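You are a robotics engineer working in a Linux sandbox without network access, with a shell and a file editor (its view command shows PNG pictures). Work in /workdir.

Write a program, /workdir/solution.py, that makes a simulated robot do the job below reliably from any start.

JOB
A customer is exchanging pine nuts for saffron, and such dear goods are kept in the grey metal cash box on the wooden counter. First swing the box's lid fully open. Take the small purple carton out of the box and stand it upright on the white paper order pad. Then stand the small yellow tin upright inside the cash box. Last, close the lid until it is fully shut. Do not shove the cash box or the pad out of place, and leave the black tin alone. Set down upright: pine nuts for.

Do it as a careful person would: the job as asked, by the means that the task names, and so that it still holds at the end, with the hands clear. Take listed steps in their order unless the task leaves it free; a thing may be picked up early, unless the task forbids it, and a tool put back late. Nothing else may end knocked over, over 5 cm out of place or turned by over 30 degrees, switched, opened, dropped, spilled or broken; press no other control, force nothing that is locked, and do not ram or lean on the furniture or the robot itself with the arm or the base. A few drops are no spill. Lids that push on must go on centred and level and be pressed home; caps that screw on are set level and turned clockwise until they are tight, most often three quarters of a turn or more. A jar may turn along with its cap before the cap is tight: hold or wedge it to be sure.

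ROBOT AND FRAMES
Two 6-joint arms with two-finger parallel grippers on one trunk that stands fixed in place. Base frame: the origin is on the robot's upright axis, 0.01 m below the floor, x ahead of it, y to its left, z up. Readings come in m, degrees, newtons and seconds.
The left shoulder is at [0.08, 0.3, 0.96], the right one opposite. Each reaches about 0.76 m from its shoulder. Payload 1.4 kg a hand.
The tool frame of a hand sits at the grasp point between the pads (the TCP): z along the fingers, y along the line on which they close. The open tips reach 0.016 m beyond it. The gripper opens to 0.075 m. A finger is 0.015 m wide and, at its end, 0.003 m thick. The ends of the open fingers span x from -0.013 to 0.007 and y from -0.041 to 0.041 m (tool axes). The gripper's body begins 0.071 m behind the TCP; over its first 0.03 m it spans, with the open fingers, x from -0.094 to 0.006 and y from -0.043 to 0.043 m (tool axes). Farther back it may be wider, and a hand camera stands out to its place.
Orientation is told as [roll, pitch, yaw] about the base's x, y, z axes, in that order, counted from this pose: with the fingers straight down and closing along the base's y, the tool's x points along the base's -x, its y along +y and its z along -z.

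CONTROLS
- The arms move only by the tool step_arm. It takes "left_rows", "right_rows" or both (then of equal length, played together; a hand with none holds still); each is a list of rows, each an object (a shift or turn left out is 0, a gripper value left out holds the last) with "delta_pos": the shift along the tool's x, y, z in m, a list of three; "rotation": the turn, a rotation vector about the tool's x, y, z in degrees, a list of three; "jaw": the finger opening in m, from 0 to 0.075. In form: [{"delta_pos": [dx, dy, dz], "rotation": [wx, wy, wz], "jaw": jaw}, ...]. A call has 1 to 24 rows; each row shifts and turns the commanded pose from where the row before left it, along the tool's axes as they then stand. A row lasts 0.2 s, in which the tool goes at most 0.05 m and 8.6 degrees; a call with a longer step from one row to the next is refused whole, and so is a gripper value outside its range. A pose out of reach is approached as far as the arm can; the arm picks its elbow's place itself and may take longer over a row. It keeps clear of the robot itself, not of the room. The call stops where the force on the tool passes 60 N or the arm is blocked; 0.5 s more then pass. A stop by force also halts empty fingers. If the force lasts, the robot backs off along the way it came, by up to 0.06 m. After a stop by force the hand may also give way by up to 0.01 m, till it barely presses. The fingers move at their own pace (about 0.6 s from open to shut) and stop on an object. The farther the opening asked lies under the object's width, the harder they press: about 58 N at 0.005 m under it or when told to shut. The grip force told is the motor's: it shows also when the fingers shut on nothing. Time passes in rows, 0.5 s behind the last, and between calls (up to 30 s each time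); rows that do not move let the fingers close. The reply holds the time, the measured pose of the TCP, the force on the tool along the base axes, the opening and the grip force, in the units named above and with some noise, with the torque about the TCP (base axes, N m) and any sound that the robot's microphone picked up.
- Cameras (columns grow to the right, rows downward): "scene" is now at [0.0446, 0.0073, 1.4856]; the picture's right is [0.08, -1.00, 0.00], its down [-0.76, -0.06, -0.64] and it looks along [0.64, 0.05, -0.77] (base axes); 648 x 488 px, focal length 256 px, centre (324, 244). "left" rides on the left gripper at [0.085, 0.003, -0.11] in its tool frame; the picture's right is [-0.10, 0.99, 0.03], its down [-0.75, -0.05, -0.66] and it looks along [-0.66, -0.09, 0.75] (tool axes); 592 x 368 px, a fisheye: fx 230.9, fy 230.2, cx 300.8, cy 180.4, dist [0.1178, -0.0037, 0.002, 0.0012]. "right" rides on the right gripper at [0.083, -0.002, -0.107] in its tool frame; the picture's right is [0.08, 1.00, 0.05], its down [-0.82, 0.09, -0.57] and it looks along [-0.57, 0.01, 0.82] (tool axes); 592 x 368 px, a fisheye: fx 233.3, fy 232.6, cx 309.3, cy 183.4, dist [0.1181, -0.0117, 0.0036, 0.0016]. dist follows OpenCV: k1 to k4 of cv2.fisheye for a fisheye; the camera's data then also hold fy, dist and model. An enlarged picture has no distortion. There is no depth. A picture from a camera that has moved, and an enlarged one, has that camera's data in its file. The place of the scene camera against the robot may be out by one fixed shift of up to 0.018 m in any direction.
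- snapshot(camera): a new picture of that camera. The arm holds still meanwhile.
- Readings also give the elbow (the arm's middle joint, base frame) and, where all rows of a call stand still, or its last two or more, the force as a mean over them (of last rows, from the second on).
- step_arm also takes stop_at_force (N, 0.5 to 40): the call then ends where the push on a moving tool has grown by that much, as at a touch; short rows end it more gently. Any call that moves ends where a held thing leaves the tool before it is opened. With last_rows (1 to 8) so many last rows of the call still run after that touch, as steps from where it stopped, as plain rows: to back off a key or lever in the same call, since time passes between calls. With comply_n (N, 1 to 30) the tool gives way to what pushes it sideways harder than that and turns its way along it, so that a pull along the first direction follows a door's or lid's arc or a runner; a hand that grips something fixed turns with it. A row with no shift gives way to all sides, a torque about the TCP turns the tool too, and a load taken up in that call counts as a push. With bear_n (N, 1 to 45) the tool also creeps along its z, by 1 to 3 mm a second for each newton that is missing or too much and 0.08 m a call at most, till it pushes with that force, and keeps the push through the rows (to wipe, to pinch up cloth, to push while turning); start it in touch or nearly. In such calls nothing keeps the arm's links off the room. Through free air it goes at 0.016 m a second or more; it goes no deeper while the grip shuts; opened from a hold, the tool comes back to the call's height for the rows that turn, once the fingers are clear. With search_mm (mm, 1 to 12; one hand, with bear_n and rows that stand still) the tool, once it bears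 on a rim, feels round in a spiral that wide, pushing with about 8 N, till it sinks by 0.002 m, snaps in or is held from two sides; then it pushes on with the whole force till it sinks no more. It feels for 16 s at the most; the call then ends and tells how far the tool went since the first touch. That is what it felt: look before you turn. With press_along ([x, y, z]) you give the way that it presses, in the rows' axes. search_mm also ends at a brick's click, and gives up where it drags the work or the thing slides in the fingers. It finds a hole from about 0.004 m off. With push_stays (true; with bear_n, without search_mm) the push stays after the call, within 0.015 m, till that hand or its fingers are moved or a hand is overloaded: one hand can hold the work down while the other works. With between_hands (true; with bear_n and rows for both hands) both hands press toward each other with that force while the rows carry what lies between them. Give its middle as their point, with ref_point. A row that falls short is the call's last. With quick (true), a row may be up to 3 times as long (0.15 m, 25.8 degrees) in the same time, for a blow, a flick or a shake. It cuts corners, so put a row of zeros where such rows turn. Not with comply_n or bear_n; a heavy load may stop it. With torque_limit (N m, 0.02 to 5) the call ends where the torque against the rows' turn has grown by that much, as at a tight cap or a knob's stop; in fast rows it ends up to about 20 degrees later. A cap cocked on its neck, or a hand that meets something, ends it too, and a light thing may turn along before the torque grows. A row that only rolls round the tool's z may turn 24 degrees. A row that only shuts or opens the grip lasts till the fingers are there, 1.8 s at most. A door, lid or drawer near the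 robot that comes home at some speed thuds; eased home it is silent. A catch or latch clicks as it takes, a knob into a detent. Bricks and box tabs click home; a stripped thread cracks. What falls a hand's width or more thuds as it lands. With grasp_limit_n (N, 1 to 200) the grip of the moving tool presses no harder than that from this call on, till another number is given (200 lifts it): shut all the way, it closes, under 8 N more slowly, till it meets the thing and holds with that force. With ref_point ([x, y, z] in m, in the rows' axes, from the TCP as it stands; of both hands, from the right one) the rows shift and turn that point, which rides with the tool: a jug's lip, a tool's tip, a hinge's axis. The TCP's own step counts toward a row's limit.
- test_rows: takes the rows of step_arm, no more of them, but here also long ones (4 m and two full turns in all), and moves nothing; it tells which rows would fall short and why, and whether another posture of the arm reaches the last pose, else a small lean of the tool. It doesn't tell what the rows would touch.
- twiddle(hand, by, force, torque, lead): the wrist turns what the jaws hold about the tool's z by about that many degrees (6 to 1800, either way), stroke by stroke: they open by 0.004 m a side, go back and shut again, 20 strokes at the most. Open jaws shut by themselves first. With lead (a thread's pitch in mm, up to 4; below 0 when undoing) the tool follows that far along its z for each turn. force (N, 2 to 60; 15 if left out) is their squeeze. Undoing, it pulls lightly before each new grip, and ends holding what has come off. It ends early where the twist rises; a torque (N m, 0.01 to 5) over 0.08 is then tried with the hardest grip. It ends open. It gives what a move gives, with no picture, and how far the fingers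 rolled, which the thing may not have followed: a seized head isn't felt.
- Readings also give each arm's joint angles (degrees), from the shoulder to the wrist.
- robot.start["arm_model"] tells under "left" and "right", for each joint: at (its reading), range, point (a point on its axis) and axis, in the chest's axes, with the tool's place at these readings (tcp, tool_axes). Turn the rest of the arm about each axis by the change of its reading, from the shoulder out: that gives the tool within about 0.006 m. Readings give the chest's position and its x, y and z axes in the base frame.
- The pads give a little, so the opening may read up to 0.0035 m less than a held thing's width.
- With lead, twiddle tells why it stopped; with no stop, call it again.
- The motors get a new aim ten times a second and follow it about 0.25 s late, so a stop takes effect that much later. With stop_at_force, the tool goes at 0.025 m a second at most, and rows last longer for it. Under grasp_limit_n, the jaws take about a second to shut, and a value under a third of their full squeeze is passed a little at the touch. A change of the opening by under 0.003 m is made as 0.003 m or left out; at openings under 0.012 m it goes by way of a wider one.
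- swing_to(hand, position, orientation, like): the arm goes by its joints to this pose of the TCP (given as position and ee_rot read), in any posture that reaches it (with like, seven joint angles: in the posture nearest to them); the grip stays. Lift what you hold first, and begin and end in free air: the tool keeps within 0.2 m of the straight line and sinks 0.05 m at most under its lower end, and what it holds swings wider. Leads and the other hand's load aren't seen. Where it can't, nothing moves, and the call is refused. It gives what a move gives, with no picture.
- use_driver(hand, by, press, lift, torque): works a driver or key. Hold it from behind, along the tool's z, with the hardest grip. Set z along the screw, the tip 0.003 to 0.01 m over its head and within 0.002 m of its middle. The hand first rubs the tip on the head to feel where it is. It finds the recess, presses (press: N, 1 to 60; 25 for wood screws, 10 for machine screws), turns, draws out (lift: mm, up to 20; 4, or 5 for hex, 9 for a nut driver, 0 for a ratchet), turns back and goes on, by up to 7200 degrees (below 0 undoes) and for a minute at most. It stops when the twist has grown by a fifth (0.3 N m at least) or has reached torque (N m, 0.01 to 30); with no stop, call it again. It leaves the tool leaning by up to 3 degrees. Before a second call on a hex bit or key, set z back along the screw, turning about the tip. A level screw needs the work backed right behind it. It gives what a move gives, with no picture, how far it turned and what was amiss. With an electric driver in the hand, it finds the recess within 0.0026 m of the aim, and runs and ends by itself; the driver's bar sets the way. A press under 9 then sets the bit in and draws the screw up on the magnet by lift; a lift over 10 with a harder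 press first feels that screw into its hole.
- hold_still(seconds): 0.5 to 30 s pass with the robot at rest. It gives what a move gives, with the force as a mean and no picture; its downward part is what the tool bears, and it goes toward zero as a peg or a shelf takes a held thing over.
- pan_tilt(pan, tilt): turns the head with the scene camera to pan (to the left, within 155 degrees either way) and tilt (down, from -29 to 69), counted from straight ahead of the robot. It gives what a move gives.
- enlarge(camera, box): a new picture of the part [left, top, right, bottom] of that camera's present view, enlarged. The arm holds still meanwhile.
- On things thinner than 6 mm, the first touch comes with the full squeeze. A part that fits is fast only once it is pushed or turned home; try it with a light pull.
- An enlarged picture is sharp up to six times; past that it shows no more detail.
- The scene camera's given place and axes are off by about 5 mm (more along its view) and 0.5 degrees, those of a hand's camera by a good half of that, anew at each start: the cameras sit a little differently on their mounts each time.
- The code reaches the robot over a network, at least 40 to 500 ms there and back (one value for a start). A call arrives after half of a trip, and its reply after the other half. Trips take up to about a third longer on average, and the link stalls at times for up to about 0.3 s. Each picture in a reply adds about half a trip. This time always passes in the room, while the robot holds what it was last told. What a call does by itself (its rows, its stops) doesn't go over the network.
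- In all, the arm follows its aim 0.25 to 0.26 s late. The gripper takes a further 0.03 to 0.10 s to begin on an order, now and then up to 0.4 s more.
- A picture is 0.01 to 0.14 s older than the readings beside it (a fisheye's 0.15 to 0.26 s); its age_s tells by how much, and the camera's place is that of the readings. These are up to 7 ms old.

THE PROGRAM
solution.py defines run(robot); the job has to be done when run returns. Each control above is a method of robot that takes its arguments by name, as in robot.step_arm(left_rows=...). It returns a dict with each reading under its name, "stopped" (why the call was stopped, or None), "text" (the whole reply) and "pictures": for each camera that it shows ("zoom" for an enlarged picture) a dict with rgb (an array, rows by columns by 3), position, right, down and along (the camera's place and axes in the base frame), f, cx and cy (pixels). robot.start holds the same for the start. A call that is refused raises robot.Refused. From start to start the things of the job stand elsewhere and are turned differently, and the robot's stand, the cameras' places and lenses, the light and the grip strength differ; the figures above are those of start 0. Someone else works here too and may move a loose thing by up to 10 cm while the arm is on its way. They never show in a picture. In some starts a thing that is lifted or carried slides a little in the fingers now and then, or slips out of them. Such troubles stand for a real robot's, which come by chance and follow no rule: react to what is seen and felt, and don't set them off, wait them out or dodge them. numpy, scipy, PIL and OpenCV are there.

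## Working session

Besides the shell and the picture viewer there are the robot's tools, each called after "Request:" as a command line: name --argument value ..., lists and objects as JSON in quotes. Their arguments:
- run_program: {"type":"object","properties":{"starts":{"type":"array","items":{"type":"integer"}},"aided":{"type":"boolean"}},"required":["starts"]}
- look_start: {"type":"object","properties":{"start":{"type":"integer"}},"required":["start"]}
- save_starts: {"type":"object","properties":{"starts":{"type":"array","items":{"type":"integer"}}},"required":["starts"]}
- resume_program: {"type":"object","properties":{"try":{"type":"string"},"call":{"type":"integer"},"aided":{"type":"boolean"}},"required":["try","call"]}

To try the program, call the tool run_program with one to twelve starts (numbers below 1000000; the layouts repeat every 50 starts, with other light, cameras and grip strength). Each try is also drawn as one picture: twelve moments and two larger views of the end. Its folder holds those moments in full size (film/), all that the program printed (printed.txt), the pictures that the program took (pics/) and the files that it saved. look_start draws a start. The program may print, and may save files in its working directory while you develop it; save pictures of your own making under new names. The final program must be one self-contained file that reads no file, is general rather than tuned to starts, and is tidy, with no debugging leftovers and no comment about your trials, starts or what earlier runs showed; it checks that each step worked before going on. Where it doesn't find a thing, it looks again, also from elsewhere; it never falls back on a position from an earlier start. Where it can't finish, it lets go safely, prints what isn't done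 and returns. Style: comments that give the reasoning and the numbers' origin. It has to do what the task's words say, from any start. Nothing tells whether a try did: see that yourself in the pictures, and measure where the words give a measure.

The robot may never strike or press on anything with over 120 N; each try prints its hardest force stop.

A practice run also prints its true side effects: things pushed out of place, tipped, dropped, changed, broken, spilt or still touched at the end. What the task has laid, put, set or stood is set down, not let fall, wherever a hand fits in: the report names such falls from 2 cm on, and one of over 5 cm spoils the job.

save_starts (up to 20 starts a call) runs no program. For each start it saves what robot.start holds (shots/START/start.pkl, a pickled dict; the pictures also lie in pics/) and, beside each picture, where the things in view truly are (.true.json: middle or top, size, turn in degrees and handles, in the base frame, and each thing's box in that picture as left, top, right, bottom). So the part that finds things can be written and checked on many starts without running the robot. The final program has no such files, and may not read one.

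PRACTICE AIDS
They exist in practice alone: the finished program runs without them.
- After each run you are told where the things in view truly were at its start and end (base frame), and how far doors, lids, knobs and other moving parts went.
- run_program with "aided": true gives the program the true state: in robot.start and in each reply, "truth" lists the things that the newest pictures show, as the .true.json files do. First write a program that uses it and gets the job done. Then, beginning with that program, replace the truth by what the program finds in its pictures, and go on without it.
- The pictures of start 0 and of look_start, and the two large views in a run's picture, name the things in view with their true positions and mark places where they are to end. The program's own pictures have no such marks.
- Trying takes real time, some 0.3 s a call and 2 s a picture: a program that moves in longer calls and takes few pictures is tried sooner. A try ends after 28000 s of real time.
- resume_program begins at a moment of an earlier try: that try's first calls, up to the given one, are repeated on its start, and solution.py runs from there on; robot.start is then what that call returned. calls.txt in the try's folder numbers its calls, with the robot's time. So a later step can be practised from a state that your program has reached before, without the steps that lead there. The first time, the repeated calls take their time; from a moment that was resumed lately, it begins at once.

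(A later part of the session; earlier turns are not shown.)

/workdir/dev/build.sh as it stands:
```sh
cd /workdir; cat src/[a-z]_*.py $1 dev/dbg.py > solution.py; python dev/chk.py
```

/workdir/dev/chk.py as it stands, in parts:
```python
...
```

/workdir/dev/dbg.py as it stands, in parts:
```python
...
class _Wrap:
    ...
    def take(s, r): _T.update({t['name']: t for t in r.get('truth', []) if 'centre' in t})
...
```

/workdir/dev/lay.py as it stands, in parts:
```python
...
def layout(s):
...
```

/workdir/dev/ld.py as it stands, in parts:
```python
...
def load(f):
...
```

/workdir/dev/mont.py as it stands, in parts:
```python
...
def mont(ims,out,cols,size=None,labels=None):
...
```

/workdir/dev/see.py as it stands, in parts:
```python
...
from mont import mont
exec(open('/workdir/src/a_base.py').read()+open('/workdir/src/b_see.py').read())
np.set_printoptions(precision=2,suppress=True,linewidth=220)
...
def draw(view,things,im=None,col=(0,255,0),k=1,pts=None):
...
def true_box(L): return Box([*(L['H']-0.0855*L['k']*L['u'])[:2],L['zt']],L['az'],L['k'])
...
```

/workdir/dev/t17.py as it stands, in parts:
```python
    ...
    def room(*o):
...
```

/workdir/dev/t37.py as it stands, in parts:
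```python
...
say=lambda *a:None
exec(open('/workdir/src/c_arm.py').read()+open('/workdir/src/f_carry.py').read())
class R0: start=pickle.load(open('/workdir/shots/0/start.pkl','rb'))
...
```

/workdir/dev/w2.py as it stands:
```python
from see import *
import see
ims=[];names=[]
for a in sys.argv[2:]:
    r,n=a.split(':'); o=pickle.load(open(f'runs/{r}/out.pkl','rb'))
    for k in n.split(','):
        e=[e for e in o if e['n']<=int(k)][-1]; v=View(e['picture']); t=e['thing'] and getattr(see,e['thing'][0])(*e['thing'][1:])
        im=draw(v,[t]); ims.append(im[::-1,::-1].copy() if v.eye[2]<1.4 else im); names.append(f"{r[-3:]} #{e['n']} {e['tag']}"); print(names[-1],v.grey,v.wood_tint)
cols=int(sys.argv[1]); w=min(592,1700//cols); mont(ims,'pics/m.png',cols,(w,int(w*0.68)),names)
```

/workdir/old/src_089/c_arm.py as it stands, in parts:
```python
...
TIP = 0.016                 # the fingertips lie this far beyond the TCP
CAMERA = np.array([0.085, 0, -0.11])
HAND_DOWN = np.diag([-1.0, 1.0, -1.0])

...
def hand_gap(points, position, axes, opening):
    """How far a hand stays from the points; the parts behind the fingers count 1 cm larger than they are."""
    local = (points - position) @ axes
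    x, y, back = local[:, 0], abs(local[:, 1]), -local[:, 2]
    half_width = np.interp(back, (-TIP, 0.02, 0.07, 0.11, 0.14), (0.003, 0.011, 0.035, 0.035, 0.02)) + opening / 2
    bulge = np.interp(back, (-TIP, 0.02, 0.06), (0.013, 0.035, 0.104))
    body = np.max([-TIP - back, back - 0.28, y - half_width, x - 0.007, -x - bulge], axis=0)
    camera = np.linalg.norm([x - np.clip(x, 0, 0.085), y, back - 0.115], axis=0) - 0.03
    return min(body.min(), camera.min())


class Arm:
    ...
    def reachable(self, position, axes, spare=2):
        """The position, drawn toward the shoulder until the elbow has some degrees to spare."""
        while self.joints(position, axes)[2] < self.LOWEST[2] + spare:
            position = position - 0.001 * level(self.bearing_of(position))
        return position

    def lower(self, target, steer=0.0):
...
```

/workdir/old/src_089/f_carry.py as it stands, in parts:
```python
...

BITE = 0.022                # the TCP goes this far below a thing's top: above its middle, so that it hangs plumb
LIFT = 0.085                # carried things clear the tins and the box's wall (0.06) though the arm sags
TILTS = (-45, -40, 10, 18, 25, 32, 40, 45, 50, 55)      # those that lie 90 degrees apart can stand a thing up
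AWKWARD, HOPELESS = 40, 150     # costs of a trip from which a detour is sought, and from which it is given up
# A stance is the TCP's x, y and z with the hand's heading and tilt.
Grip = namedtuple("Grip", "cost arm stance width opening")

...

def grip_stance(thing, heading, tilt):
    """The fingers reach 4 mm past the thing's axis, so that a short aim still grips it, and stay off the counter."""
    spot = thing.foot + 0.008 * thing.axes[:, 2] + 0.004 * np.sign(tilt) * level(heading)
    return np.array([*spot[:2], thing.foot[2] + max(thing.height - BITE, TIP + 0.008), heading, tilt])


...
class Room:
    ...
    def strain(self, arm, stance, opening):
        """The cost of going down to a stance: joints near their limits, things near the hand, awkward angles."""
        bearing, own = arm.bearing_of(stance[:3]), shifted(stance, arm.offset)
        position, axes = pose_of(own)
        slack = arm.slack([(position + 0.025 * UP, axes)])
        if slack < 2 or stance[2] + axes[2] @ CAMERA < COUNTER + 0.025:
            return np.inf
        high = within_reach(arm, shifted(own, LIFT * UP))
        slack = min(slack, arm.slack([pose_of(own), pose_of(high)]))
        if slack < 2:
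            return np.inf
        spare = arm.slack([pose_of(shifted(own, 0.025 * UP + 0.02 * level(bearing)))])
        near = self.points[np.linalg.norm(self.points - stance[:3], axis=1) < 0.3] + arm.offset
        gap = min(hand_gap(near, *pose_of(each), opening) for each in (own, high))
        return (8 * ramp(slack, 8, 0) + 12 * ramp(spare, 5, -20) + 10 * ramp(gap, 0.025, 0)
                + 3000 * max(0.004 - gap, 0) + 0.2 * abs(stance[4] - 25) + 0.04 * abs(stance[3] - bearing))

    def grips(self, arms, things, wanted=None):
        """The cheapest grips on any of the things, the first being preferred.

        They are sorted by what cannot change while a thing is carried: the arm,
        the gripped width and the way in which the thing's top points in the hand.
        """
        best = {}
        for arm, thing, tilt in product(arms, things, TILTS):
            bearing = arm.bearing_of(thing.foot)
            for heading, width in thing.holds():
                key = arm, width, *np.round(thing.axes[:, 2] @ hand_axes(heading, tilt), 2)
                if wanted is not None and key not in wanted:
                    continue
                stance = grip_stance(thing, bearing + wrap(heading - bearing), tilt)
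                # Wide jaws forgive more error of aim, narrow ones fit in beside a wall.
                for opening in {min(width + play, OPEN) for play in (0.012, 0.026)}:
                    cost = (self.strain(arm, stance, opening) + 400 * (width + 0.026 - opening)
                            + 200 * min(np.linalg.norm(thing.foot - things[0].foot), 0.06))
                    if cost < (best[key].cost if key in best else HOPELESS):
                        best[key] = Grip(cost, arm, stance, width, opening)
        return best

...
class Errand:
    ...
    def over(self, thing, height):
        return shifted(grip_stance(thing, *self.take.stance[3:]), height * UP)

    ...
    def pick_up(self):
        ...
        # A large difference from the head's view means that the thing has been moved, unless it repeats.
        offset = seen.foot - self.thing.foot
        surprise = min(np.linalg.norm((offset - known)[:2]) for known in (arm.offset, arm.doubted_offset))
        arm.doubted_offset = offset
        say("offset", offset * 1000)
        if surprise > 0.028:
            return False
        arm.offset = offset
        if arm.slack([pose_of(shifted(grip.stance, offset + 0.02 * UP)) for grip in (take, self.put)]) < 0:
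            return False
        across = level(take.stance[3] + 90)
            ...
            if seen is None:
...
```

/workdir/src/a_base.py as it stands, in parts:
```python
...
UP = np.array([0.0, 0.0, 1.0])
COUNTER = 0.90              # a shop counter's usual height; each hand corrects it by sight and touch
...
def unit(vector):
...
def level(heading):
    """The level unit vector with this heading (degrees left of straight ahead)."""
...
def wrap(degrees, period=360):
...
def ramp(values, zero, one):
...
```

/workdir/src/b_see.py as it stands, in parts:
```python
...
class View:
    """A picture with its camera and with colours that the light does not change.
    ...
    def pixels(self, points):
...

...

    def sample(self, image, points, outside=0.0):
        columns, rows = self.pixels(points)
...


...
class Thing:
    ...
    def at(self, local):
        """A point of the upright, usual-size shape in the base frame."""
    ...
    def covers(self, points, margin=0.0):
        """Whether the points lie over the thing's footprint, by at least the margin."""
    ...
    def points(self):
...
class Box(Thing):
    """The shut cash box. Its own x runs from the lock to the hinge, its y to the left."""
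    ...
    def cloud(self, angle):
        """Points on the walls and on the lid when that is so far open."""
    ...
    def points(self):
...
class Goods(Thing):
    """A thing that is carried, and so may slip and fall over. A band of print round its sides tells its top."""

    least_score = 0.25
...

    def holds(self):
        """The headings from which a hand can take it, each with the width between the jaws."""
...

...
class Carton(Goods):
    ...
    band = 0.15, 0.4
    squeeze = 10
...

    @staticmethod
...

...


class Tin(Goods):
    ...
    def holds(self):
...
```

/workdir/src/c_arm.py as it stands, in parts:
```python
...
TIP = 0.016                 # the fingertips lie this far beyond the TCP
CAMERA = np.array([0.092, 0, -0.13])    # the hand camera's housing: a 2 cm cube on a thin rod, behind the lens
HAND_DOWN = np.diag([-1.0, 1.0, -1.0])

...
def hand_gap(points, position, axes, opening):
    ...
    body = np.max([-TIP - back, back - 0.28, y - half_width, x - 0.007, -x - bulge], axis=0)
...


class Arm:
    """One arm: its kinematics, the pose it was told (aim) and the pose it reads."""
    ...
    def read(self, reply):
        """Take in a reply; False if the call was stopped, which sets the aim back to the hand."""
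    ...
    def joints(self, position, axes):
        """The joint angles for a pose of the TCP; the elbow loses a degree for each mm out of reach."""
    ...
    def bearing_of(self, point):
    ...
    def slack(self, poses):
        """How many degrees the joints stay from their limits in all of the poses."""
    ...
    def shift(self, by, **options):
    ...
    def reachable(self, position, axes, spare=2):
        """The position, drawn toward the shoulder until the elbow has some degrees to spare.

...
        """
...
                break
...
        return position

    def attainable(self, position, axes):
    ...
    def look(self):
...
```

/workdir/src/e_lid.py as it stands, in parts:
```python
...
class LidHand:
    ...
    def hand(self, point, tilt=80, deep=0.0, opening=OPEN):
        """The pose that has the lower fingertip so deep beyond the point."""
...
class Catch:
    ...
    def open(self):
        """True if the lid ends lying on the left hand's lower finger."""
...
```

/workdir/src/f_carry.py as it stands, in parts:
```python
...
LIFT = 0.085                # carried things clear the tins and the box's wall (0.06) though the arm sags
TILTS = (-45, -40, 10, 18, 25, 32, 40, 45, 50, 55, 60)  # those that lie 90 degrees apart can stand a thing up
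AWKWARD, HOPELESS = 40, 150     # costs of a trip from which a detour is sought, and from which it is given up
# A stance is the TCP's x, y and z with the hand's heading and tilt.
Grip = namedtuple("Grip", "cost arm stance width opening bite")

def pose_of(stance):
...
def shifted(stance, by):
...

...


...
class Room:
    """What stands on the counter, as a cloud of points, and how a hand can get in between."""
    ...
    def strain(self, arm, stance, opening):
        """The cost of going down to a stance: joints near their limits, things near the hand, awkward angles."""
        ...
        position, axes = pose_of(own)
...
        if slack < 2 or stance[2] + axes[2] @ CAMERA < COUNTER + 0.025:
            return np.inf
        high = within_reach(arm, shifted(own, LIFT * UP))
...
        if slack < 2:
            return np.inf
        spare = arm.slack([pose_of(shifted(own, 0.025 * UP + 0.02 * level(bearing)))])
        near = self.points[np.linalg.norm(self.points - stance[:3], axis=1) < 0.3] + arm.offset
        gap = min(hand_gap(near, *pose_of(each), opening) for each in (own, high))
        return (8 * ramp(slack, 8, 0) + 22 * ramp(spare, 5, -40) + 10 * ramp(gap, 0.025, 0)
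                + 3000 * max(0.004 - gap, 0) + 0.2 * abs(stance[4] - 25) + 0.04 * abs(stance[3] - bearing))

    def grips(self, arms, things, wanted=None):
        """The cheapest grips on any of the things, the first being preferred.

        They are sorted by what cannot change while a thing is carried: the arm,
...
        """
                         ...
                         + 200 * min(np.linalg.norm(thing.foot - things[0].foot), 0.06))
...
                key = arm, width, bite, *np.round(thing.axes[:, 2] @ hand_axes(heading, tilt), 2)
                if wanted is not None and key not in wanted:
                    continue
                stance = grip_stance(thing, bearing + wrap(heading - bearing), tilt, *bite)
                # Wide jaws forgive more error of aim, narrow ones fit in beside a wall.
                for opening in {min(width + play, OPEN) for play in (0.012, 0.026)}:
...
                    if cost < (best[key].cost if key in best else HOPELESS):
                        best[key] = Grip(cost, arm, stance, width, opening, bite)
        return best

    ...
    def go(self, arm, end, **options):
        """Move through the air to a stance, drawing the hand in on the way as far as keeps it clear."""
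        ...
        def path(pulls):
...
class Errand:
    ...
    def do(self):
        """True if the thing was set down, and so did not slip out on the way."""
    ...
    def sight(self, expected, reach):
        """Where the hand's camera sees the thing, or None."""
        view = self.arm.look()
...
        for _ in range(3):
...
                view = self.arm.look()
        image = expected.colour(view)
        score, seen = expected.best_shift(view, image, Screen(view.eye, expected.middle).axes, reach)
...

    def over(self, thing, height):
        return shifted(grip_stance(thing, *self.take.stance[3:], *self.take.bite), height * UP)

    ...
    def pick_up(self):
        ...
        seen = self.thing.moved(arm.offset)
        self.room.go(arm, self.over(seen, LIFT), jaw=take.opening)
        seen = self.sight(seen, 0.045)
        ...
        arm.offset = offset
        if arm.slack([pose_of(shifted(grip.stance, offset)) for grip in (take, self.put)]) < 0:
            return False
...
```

```bash
cd /workdir && cat > dev/t39.py <<'E'
from see import *
import glob
o=pickle.load(open(sorted(glob.glob('runs/*_start104'))[-1]+'/out.pkl','rb')); ims=[]
for e in o:
    v=View(e['picture']); p,a,eye=e['tag']; k=1.3; im=draw(v,[],k=k); d=unit(p-0.09*a[:,2]-v.eye)@a; print(d,(eye-p)@a*1000)
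    ax=0 if abs(d[1])>abs(d[0]) else 1; off=np.array([0.085,0,0])*ax
    px=lambda q:tuple(np.int32(np.array(v.pixels(p+a@q))*k))
    for u in range(-10,13,2):
        for z in range(-18,3,2):
            q=off+np.eye(3)[ax]*u/100+[0,0,z/100]; cv2.circle(im,px(q),2 if u==0 or z%10==0 else 1,(0,255,0),-1)
    cv2.circle(im,px((eye-p)@a),3,(0,0,255),-1); ims.append(im)
mont(ims,'pics/m.png',2,(842,634),['']*4)
E
python dev/t39.py
```

```text
[1.   0.   0.09] [  77.73    5.84 -106.82]
[0.01 1.   0.09] [  77.42    5.65 -107.25]
[ 1.   -0.    0.09] [  76.99   -7.04 -108.29]
[ 0.02 -1.    0.1 ] [  76.99   -6.99 -107.95]
```

View /workdir/pics/m.png

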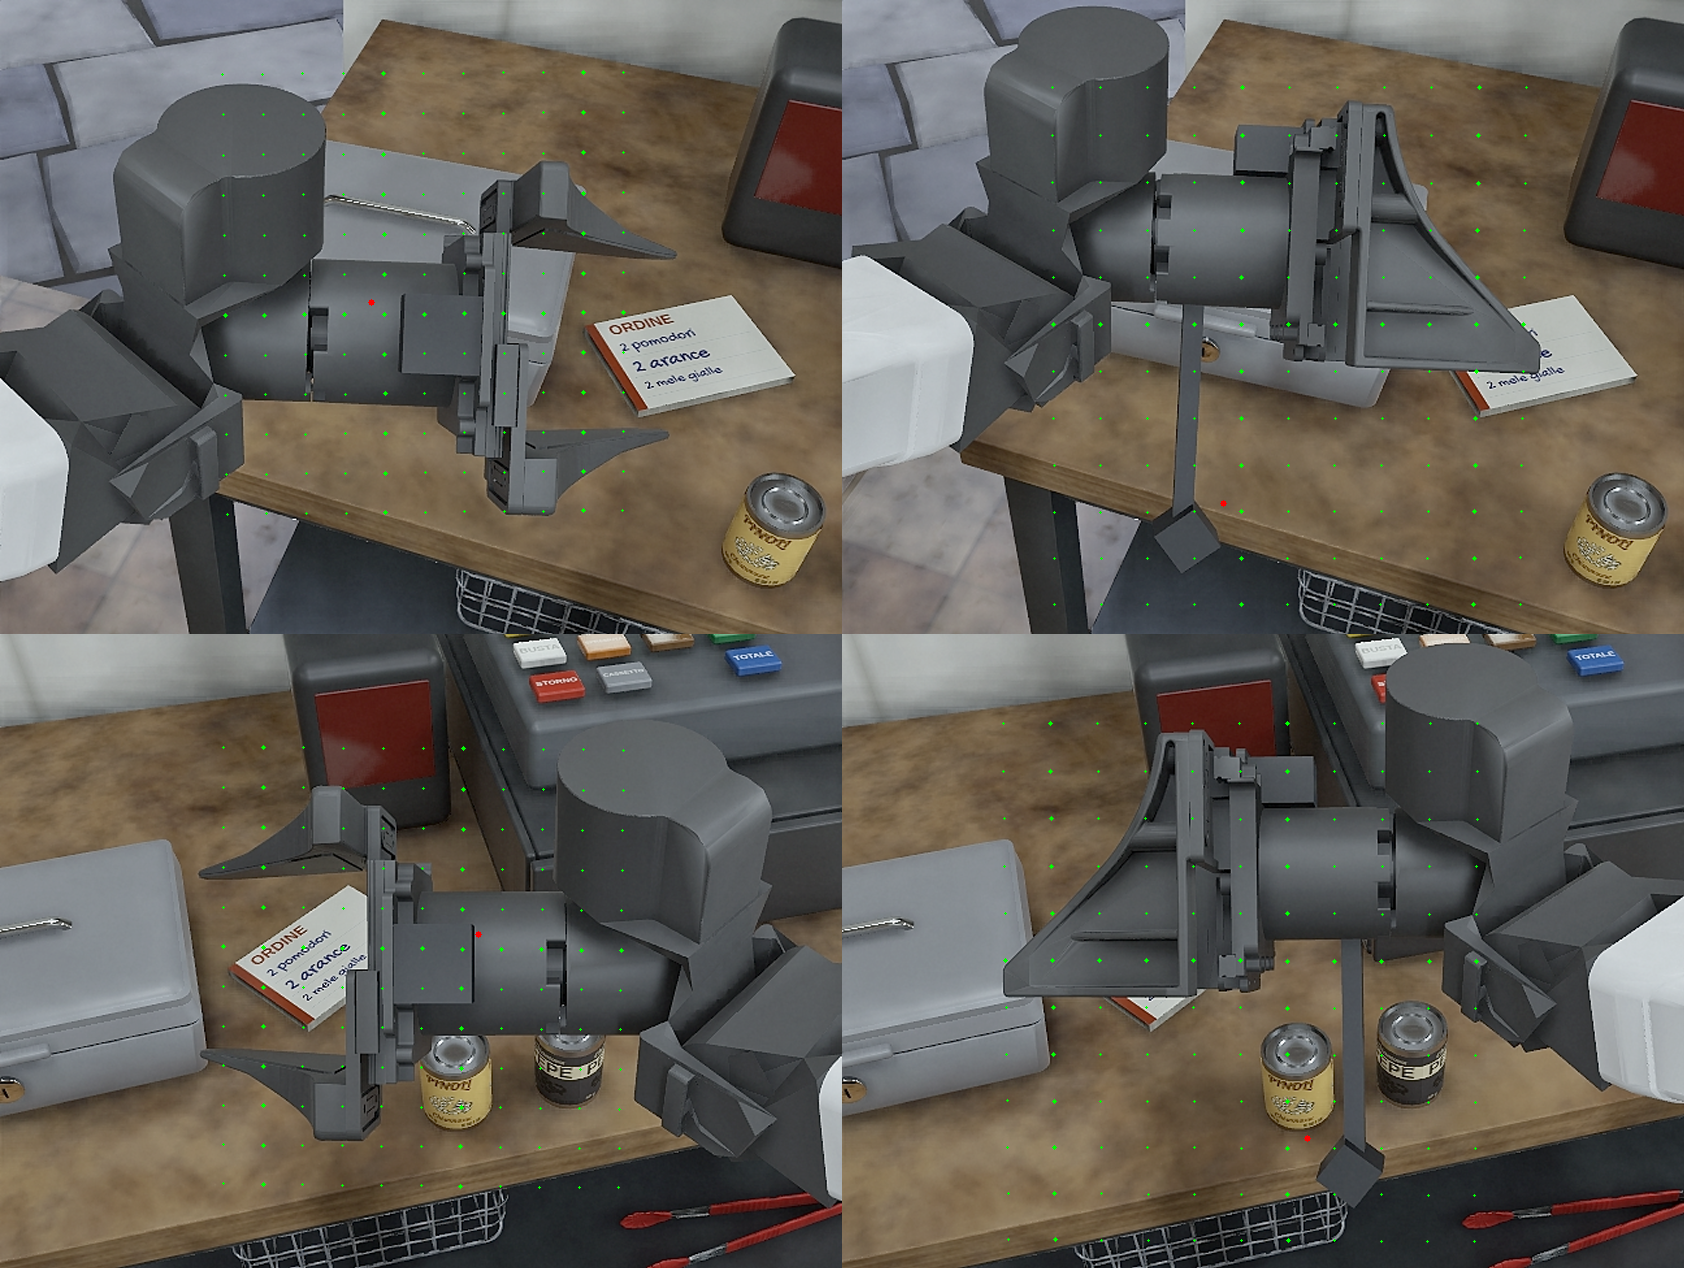

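```bash
cd /workdir && python - <<'E'
def sub(f,a,b):
    s=open(f).read(); assert s.count(a)==1,(f,a,s.count(a)); open(f,'w').write(s.replace(a,b))
A,S,F='src/c_arm.py','src/b_see.py','src/f_carry.py'
sub(A,'CAMERA = np.array([0.085, 0, -0.11])\n','CAMERA = np.array([0.092, 0, -0.13])    # the hand camera\'s housing: a 2 cm cube on a thin rod, behind the lens\n')
sub(A,'''    camera = np.linalg.norm([x - np.clip(x, 0, 0.085), y, back - 0.115], axis=0) - 0.03
    return min(body.min(), camera.min())
''','''    rod = np.linalg.norm([x - np.clip(x, 0, CAMERA[0]), y, back + CAMERA[2]], axis=0) - 0.015
    return min(body.min(), rod.min(), np.linalg.norm(local - CAMERA, axis=1).min() - 0.025)
''')
sub(A,'''        """The position, drawn toward the shoulder until the elbow has some degrees to spare."""
        while self.joints(position, axes)[2] < self.LOWEST[2] + spare:
            position = position - 0.001 * level(self.bearing_of(position))
        return position
''','''        """The position, drawn toward the shoulder until the elbow has some degrees to spare.

        Level jaws slide back along the sides of what stands between them.
        """
        inward, across = -level(self.bearing_of(position)), axes[:, 1]
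        if abs(across[2]) < 0.1 and abs(inward @ across) < 0.75:
            inward = unit(inward - inward @ across * across)
        for _ in range(300):
            if self.joints(position, axes)[2] >= self.LOWEST[2] + spare:
                break
            position = position + 0.001 * inward
        return position
''')
sub(S,'''    def sample(self, image''','''    def shows(self, point):
        return not np.isnan(self.sample(self.light, point[None], np.nan)).any()

    def sample(self, image''')
sub(S,'''    least_score = 0.25
''','''    least_score = 0.25
    # Where the TCP goes: so far past the thing's axis that a short aim still grips it, and
    # so far below its top that it hangs plumb.
    bites = [(0.004, 0.022)]
''')
sub(S,'''    squeeze = 10
''','''    squeeze = 10
    # Its sides are flat, so at the end of the reach its near upper corner will do.
    bites = [*Goods.bites, (-0.012, 0.014)]
''')
sub(F,'''BITE = 0.022                # the TCP goes this far below a thing's top: above its middle, so that it hangs plumb
''','')
sub(F,'45, 50, 55)      #','45, 50, 55, 60)  #')
sub(F,'"cost arm stance width opening"','"cost arm stance width opening bite"')
sub(F,'''def grip_stance(thing, heading, tilt):
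    """The fingers reach 4 mm past the thing's axis, so that a short aim still grips it, and stay off the counter."""
    spot = thing.foot + 0.008 * thing.axes[:, 2] + 0.004 * np.sign(tilt) * level(heading)
    return np.array([*spot[:2], thing.foot[2] + max(thing.height - BITE, TIP + 0.008), heading, tilt])
''','''def grip_stance(thing, heading, tilt, past, below):
    """A lying thing is taken nearer to its top end, and the fingertips stay off the counter."""
    spot = thing.foot + 0.008 * thing.axes[:, 2] + past * np.sign(tilt) * level(heading)
    return np.array([*spot[:2], thing.foot[2] + max(thing.height - below, TIP + 0.008), heading, tilt])
''')
sub(F,'''        slack = arm.slack([(position + 0.025 * UP, axes)])
''','''        slack = arm.slack([(position + 0.005 * UP, axes)])
''')
sub(F,'''        slack = min(slack, arm.slack([pose_of(own), pose_of(high)]))
        if slack < 2:
            return np.inf
        spare = arm.slack([pose_of(shifted(own, 0.025 * UP + 0.02 * level(bearing)))])
''','''        slack = min(slack, arm.slack([pose_of(high)]))
        if slack < 2:
            return np.inf
        spare = arm.slack([pose_of(shifted(own, 0.025 * UP + 0.02 * level(bearing)))])
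''')
sub(F,'12 * ramp(spare, 5, -20)','22 * ramp(spare, 5, -40)')
sub(F,'''        the gripped width and the way in which the thing's top points in the hand.''','''        the gripped width, the bite and the way in which the thing's top points in the hand.''')
sub(F,'''            for heading, width in thing.holds():
                key = arm, width, *np.round''','''            for (heading, width), bite in product(thing.holds(), thing.bites[:1 + (tilt >= 40)]):
                key = arm, width, bite, *np.round''')
sub(F,'wrap(heading - bearing), tilt)','wrap(heading - bearing), tilt, *bite)')
sub(F,'''                    cost = spot_cost + self.strain(arm, stance, opening) + 400 * (width + 0.026 - opening)
''','''                    cost = (spot_cost + self.strain(arm, stance, opening) + 400 * (width + 0.026 - opening)
                            + 8 * thing.bites.index(bite))
''')
sub(F,'Grip(cost, arm, stance, width, opening)','Grip(cost, arm, stance, width, opening, bite)')
sub(F,'*self.take.stance[3:]), height','*self.take.stance[3:], *self.take.bite), height')
sub(F,'offset + 0.02 * UP)) for grip','offset)) for grip')
sub(F,'''        view = self.arm.look()
        image = expected''','''        view = self.arm.look()
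        # The cameras sit differently on their brackets; some need more distance to see so far down.
        for _ in range(3):
            if not view.shows(expected.foot):
                self.arm.shift(-0.025 * level(self.take.stance[3]), step=0.01)
                view = self.arm.look()
        image = expected''')
E
sh dev/build.sh; cat dev/lay.py; grep -h " offset " runs/08[5-9]*/log.txt runs/092*/log.txt | cut -d'|' -f1 | cut -d' ' -f3- | tr -s ' ' | tr '\n' ' '; python - <<'E'
import sys; sys.path.insert(0,'/workdir/dev')
from see import *
import glob
R=[]
for r in sorted(glob.glob('/workdir/runs/08[5-9]*')+glob.glob('/workdir/runs/092*')):
    try:o=pickle.load(open(r+'/out.pkl','rb'))
    except: continue
    print(r[-12:],[int(View(e['picture']).pixels(e['thing'][1])[1]) for e in o if e['tag']=='hand'][:12])
E
```

```text
UNKNOWN {'_JOB'}
import sys; sys.path.insert(0,'/workdir/dev')
from lib0 import *
import json
Z=np.array([0,0,1.])
def layout(s):
    T={}
    for c in ['left','right','scene']:
        for t in json.load(open(f'/workdir/shots/{s}/pics/000_{c}.true.json'))['things']: T[t['name']]=t
    lid=T['cash box lid']; H=np.array(lid['pivot']); u=H-lid['handles'][0]; u[2]=0; D=np.linalg.norm(u); u=unit(u)
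    return dict(T=T,H=H,u=u,v=np.cross(Z,u),k=D/0.176,az=np.degrees(np.arctan2(u[1],u[0])),zt=T['order pad']['foot_top_z'][0],pad=np.array(T['order pad']['centre']),tin=np.array(T['pine nut tin']['centre']),pep=np.array(T['pepper tin']['centre']))
[-4.7 8.7 11.1]  [-0.8 16.5 11.6]  [ 8.7 12.8 13.5]  [ 0.6 18.7 14.6]  [ -2.8 -13.3 19.2]  [ -3.5 -13.6 19.5]  [ 1.5 -11.7 11.9]  [-8.2 -1. 1.6]  [-3. -5. -0.]  [-29.7 5.7 30.4]  [-28.6 5.5 30.9]  [-35.9 6.6 34.1]  [-36.4 5.1 33.2]  [-32.6 3. 33.3]  [-35.1 6.5 35. ]  [-36.1 6.6 32. ]  [-34.5 6.8 30.7]  [-34.3 2.5 32.2]  [ 12.4 -10.8 13.1]  [7.3 2.1 5.3]  [ 9.8 -17.9 17. ]  [ 1.6 -3.4 9.4]  [-1.2 2.6 5.8]  [10.5 -4.5 17.5]  [ 10.1 -10.2 14.7]  [11.5 -9.5 11.1]  [ 9.1 -5.8 -13.1]  [ 16.2 -13. 17.9]  [-16.1 -7.7 12.5]  [-11.7 -7.9 3.3]  [10.2 8.7 9.3]  [ 4.3 8.3 21.6]  [ 8.9 4.2 14.7]  [ 3.5 -4.2 -3.2]  [ 0.933 -1.347 1.806]  [ 1.4 -2.8 -1. ]  [ 1.108 -1.956 -0.379]  [ 1.3 -2.7 -1. ]  [ 1.8 -3.1 -1. ]  [ 1.9 -2.9 -1. ]  [ 1.3 -2.6 -0.9]  [47.8 33.6 -2.7]  [ 3.2 -4.7 -3.3]  [-4.1 -2.6 10.2]  [-5.9 5. 23.5]  [-9.1 5. 19.1]  [ 0.9 10.1 -4.2]  [-11.6 -7. 10.2]  [-4.6 5.6 -2.3]  [-0.9 3.4 3.1]  [-14.4 7.6 -19.6]  [-7.2 4.3 17.1]  [-12.5 8. 11.2]  [-8.8 -1.4 19. ]  [-6.7 4.1 12.9]  [-9.3 -0.4 2.4]  [-5.4 -4.8 2.1]  [-0.1 1.1 4.9]  [ 4.9 -4.3 13.4]  [ 7.1 0.7 -3.1]  [-5. 6.2 -0.9]  [ 4.3 4.1 -5.3]  [ 6.2 5.1 -7.7]  [ 2.5 6.1 -0.3]  [11.4 8.1 10.8]  [13.1 -0.9 0.7]  [-4.1 2.5 7. ]  [14.1 -3.1 -7.8]  [ 5.2 -4.9 -8.4]  [-1. -3.1 -3.7]  [24.7 8.4 23. ]  [-0.5 9.8 7.3]  [-1.8 12.5 2. ]  [ 10.2 -12. 27.6]  [ 9.3 -15.5 29.5]  [ 0.5 -4.4 12.1]  [-19.8 -43.1 16. ]  [-19. -44.8 13.6]  [-20.4 -42.9 6.5]  [-2. 6.4 3.2]  [-2.3 0.8 -4.9]  [-4.3 1.6 -5.9]  /085_start50 [10, 55, 74, 70, 3, 24, 0, 46]
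/085_start59 [2, 47, 12, 16, 14, 12, 3, 15, 15, 17, 17, 38]
/085_start64 [-31, 40, 9, 26, 3, 6, 29, 10, 29, 15, 29, 18]
/085_start65 [76, 92, 8, 43, 24, 67]
/086_start52 []
/086_start56 [8, 58, 19, 55]
/086_start61 [-15, 31, -1, 39, -3, 37, -10, 46, -28, 2]
/086_start62 [-7, 45, 1, 38]
/086_start77 [55, 52, 47, 46, 14, 45]
/086_start80 [-9, 46, 15, 56, 16, 60, 5, 59, 11, 58, 12, 60]
/086_start94 [35, 66, 37, 40, 0, 36, 16, 56, -2, 44]
/086_start97 [20, 57, 63, 87]
/087_start52 []
/088_start52 []
/089_start52 [-6, 72, 56, 47, 60, 14, 52, 15, 62, 176, 174]
/089_start64 [-35, 36, 7, 23]
/089_start80 [-5, 44, 8, 65, -2, 42]
/089_start97 [19, 54, 18, 43, 49, 49, 48, 46, 0, 45, 48, 40]
092_start101 [47, 80, 31, 61]
092_start103 [20, 44, 40, 41, -25, -24, -21, -23, -20, -22, -21, -22]
092_start104 []
092_start105 [-41, 38, -7, 8, 15, 47]
092_start107 [53]
092_start108 [-33, 26, -29, 6]
092_start110 [96, 51, 61, 38, 42, 30, 34, 56, 40, 84]
/092_start97 [45, 79, -47, 23, -37, 27]
```

```bash
cd /workdir && python - <<'E'
def sub(f,a,b):
    s=open(f).read(); assert s.count(a)==1,(f,a,s.count(a)); open(f,'w').write(s.replace(a,b))
F='src/f_carry.py'
sub(F,'if not view.shows(expected.foot):','if not view.shows(expected.middle):')
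sub(F,'''        self.room.go(arm, self.over(seen, LIFT), jaw=take.opening)''','''        self.room.go(arm, shifted(self.over(seen, LIFT), -0.04 * level(take.stance[3])), jaw=take.opening)''')
E
grep -E "^#(138|14[0-9]|16[0-9]|17[0-9]|18[0-9]|24[2-9]|2[5-9][0-9]|3[0-2][0-9]) " runs/092_start110/log.txt | grep -v "see\|go \|risen\|released" | sed 's/|| lid.* t0 \(carton\|tin\)/\1/; s/|| lid.*//' | tr -s ' ' | cut -c1-150; python dev/w2.py 3 092_start110:256,274,303
```

```text
#138 plan direct inf 103.6 ('left', 0.0656) [ 62.2 11.2 93.8 -12.5 40. ] [ 53.7 -1.2 94.2 -45. 40. ] 
#141 sight [ 18.2 -13.4 27.6] 0.3832 0.8365 0.65 
#141 offset [ 10.2 -12. 27.6] 
#146 plan direct inf 139 ('left', 0.0656) [ 62.2 11.2 93.8 -12.5 45. ] [ 54.2 1.4 94.2 -30. 45. ] 
#149 sight [-0.9 -3.5 1.9] 0.2872 0.8307 0.6083 
#149 offset [ 9.3 -15.5 29.5] 
#164 lowered [ 2.5 -1.6 -9.1 -8.3 -6.6 -9.4 -10. -10.1 -7.3 -9.7 -8.4] 
#164 down [-0.592 -0.565 1.67 ] 
#167 gripped 0.0684 0.0656 carton [0.612, 0.106, 0.931] t0 y78
#168 holding 0.0684 carton [0.579, 0.116, 1.003] t2 y78
#169 holding 0.0677 carton [0.528, 0.018, 1.021] t2 y59
#170 holding 0.0674 carton [0.537, 0.018, 0.966] t5 y57
#175 lowered [-15. -11.3 -15.4 -12.2 -14.7] carton [0.541, 0.02, 0.948] t5 y57
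#183 held up [-14.3 -13.4 -14.5 -13. -10.1 -7. -3.3 -0.1] carton [0.546, 0.018, 0.932] t2 y57
#183 standing [ 4.6 -2.5 -2.1] 
#183 holding 0.0674 
#242 plan direct 31 31.09 ('left', 0.0447) [ 40.7 -16.7 93.6 -60. 50. ] [ 57.5 5.1 94. -15. 50. ] 
#246 sight [-25.4 -28.8 -11.5] 0 0.6856 0.7167 
#246 offset [-19.8 -43.1 16. ] 
#252 plan direct 31 31.08 ('left', 0.0448) [ 40.7 -16.7 93.6 -60. 50. ] [ 57.5 5.1 94. -15. 50. ] 
#256 sight [-24.6 -30.6 -13.9] 3.824e-05 0.7128 0.7667 
#256 offset [-19. -44.8 13.6] 
#259 sight [-2.7 8.4 -1.7] 0.0001477 0.8348 0.65 
#272 lowered [-11.4 -8.7 -9.8 -8. -9.5 -9.5 -9.3 -8.8 -5.8 -7.8 -6.6 -5.7] 
#272 down [-0.08 0.141 -0.026] 
#275 gripped 0.042 0.0448 tin [0.393, -0.177, 0.926] t3 y51
#276 !! stopped in row 8 (left hand): the held thing left the tool; the commanded pose is now the measured one [] tin [0.359, -0.155, 0.925] t0 y17
#276 holding 0.0262 
#282 plan direct 31 30.74 ('left', 0.0449) [ 36.7 -14.7 93.6 -60. 40. ] [ 55.5 5.4 94. -15. 40. ] 
#286 sight [ 1.4 -6.4 -5.4] 1.203e-06 0.7492 0.6833 
#286 offset [-20.4 -42.9 6.5] 
#289 sight [-0.1 6.3 2.2] 6.585e-06 0.878 0.7417 
#300 lowered [-9.9 -8.4 -9.8 -8.9 -7. -9.5 -8.7 -7.2 -9.6 -7.4 -7.7] 
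#300 down [-0.389 -0.73 -1.966] 
#303 gripped 0.0415 0.0449 tin [0.354, -0.156, 0.925] t2 y18
#304 holding 0.0415 tin [0.353, -0.155, 1.021] t2 y18
#305 holding 0.0415 tin [0.514, 0.026, 1.027] t3 y61
#306 holding 0.0415 tin [0.524, 0.032, 0.972] t3 y62
#312 lowered [-10.6 -10.8 -11.7 -11.7 -11.1] tin [0.526, 0.034, 0.95] t3 y62
#320 held up [-11.5 -12.8 -11.7 -12.1 -10.8 -7. -3.2 1.2] tin [0.53, 0.032, 0.93] t3 y63
#320 standing [ 3.2 -2.5 -4.8] 
#320 holding 0.0415 
110 #256 hand [-0.03  0.05] [0.3  0.24]
110 #274 down [-0.02  0.06] [0.29 0.23]
110 #302 down [-0.02  0.05] [0.3  0.26]
```

View /workdir/pics/m.png

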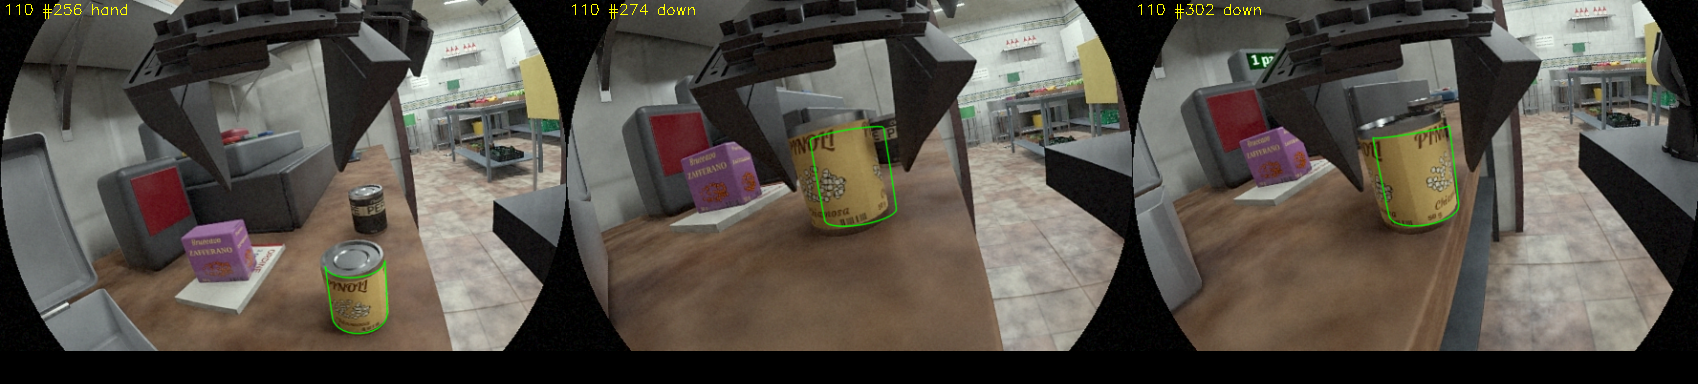

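```bash
cd /workdir && cat > dev/t40.py <<'E'
from see import *
import glob
ims=[];N=[]
for r in sorted(glob.glob('runs/'+sys.argv[1]+'*')):
    o=pickle.load(open(r+'/out.pkl','rb'))
    for a,e in zip(o,o[1:]):
        if e['tag']=='down' and e['thing'][0]==sys.argv[2]:
            for x in (a,e):
                v=View(x['picture']); t=globals()[x['thing'][0]](*x['thing'][1:]); k=2
                im=np.pad(draw(v,[t],k=k),((300,300),(300,300),(0,0))); u,w=np.int32(np.array(v.pixels(t.middle))*k)+300
                ims.append(im[w-170:w+170,u-170:u+170][::-1,::-1].copy()); N.append(f"{r[-3:]} {x['n']} {t.scale:.2f}")
            T=e['truth'].get('pine nut tin'); print(N[-1],T and T['size'],T and T['centre'],t.middle)
mont(ims,'pics/m.png',6,(280,280),N)
E
python dev/t40.py 092 Tin
```

```text
101 216 0.99 [0.045, 0.045, 0.059] [0.396, -0.221, 0.926] [ 0.4  -0.22  0.93]
105 242 1.00 [0.047, 0.047, 0.061] [0.429, -0.24, 0.922] [ 0.42 -0.25  0.92]
108 216 1.03 [0.045, 0.045, 0.058] [0.47, -0.231, 0.934] [ 0.47 -0.23  0.93]
110 274 0.97 [0.045, 0.045, 0.058] [0.4, -0.175, 0.925] [ 0.38 -0.2   0.94]
110 302 0.98 [0.045, 0.045, 0.058] [0.359, -0.155, 0.925] [ 0.34 -0.18  0.94]
t97 46 1.03 [0.047, 0.047, 0.061] [0.418, 0.072, 0.921] [0.41 0.08 0.93]
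t97 268 1.03 [0.047, 0.047, 0.061] [0.473, -0.151, 0.921] [ 0.47 -0.15  0.92]
```

View /workdir/pics/m.png

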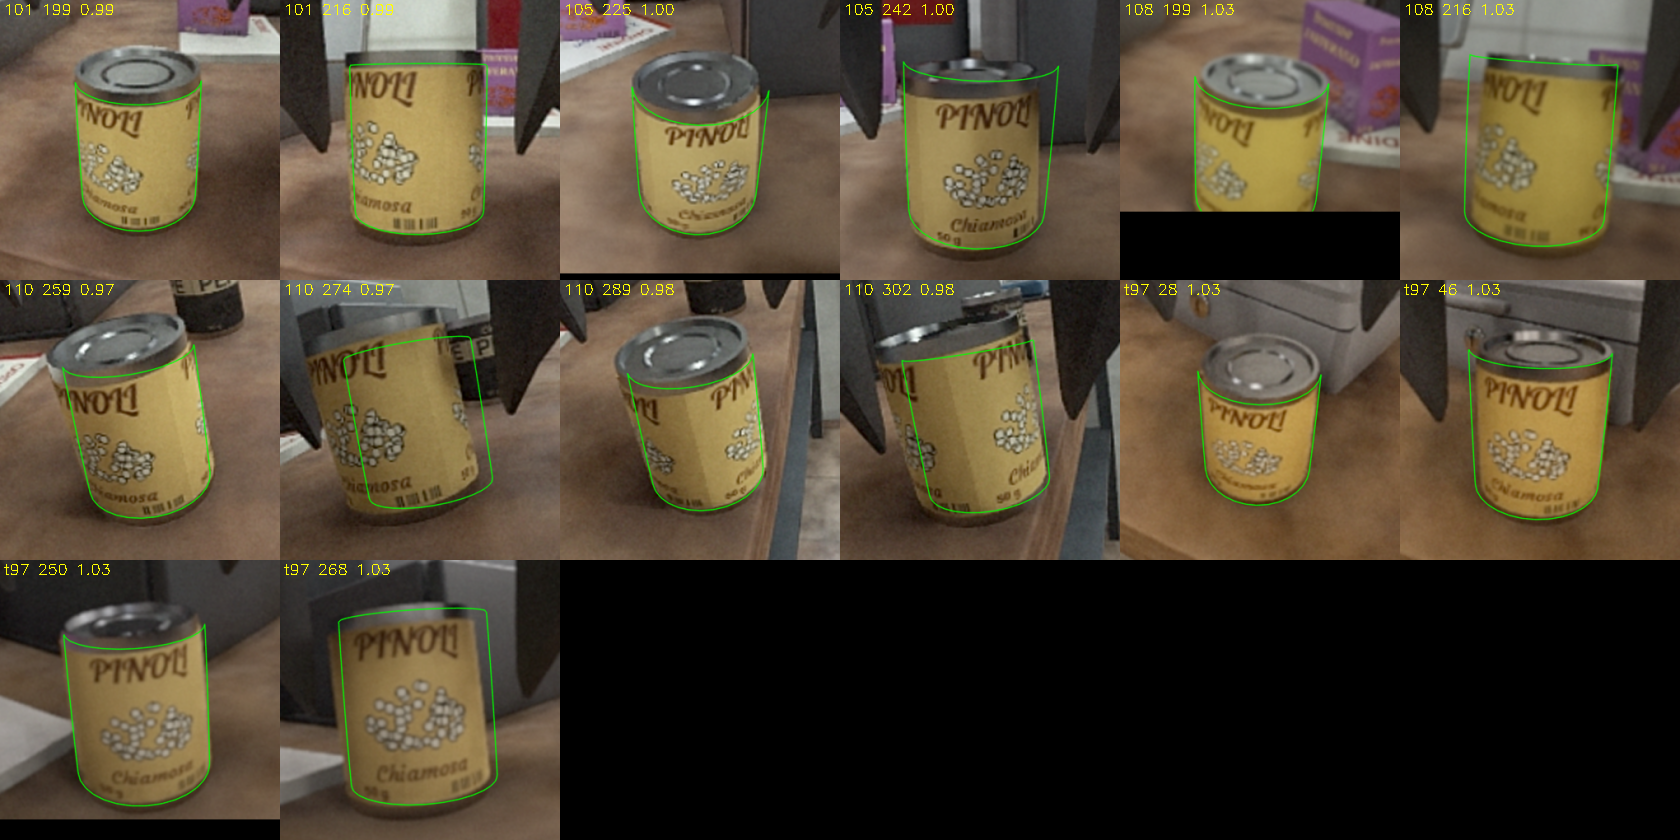

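```bash
cd /workdir && nproc && cat > dev/t41.py <<'E'
from t37 import *
def fake(box):
    r=Room.__new__(Room); r.points=box.cloud(105); r.inland=lambda p:[1.0]; return r
def one(s):
    L=layout(s); g=np.random.default_rng(s+int(sys.argv[1])); b=true_box(L); out=[]
    box=Box([*(b.foot+0.013*L['u'])[:2],COUNTER],b.heading-3,b.scale); room=fake(box)
    for i in range(4):
        while 1:
            d=g.uniform(.04,.10)*level(g.uniform(0,360))*(i>0); c=Carton(box.at((-0.021,0,0))+d@box.axes.T,box.heading+g.normal(2,2),g.uniform(.93,1.0))
            if box.covers(c.points(),0.012): break
        arms=[Arm(R0,'left'),Arm(R0,'right')]
        for a in arms: a.offset=np.array([g.normal(.004,.009),g.normal(0,.008),g.normal(.011,.01)])
        G=sorted(room.grips(arms,[c]).values(),key=lambda x:x.cost)
        out.append((G[0].cost if G else 999,f"({d[0]*100:.0f},{d[1]*100:.0f}) "+(f"{G[0].arm.side[0]}{G[0].cost:.0f} t{G[0].stance[4]:.0f}{'s' if G[0].bite[0]<0 else ''}" if G else 'NONE')))
    return s,box.foot,box.heading,out
if __name__=='__main__':
    from multiprocessing import Pool
    C=[]
    for s,f,h,out in Pool(2).imap(one,range(50)):
        C.append([o[0] for o in out])
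        if max(C[-1])>60: print(s,f[:2],int(h),' | '.join(o[1] for o in out),flush=True)
    C=np.array(C); print([((C[:,0]>k).mean(),(C[:,1:]>k).mean()) for k in (40,60,90,150)])
E
cd dev; time timeout 560 python t41.py 0
```

```text
2
46 [0.61 0.07] -6 (0,0) l11 t45 | (1,-8) l63 t55s | (-0,-4) l16 t50 | (5,5) l18 t55
[(np.float64(0.0), np.float64(0.06666666666666667)), (np.float64(0.0), np.float64(0.006666666666666667)), (np.float64(0.0), np.float64(0.0)), (np.float64(0.0), np.float64(0.0))]
real	0m17.271s
user	0m28.874s
sys	0m0.150s
```

```bash
cd /workdir && sh dev/build.sh
```

```text
UNKNOWN {'_JOB'}
```

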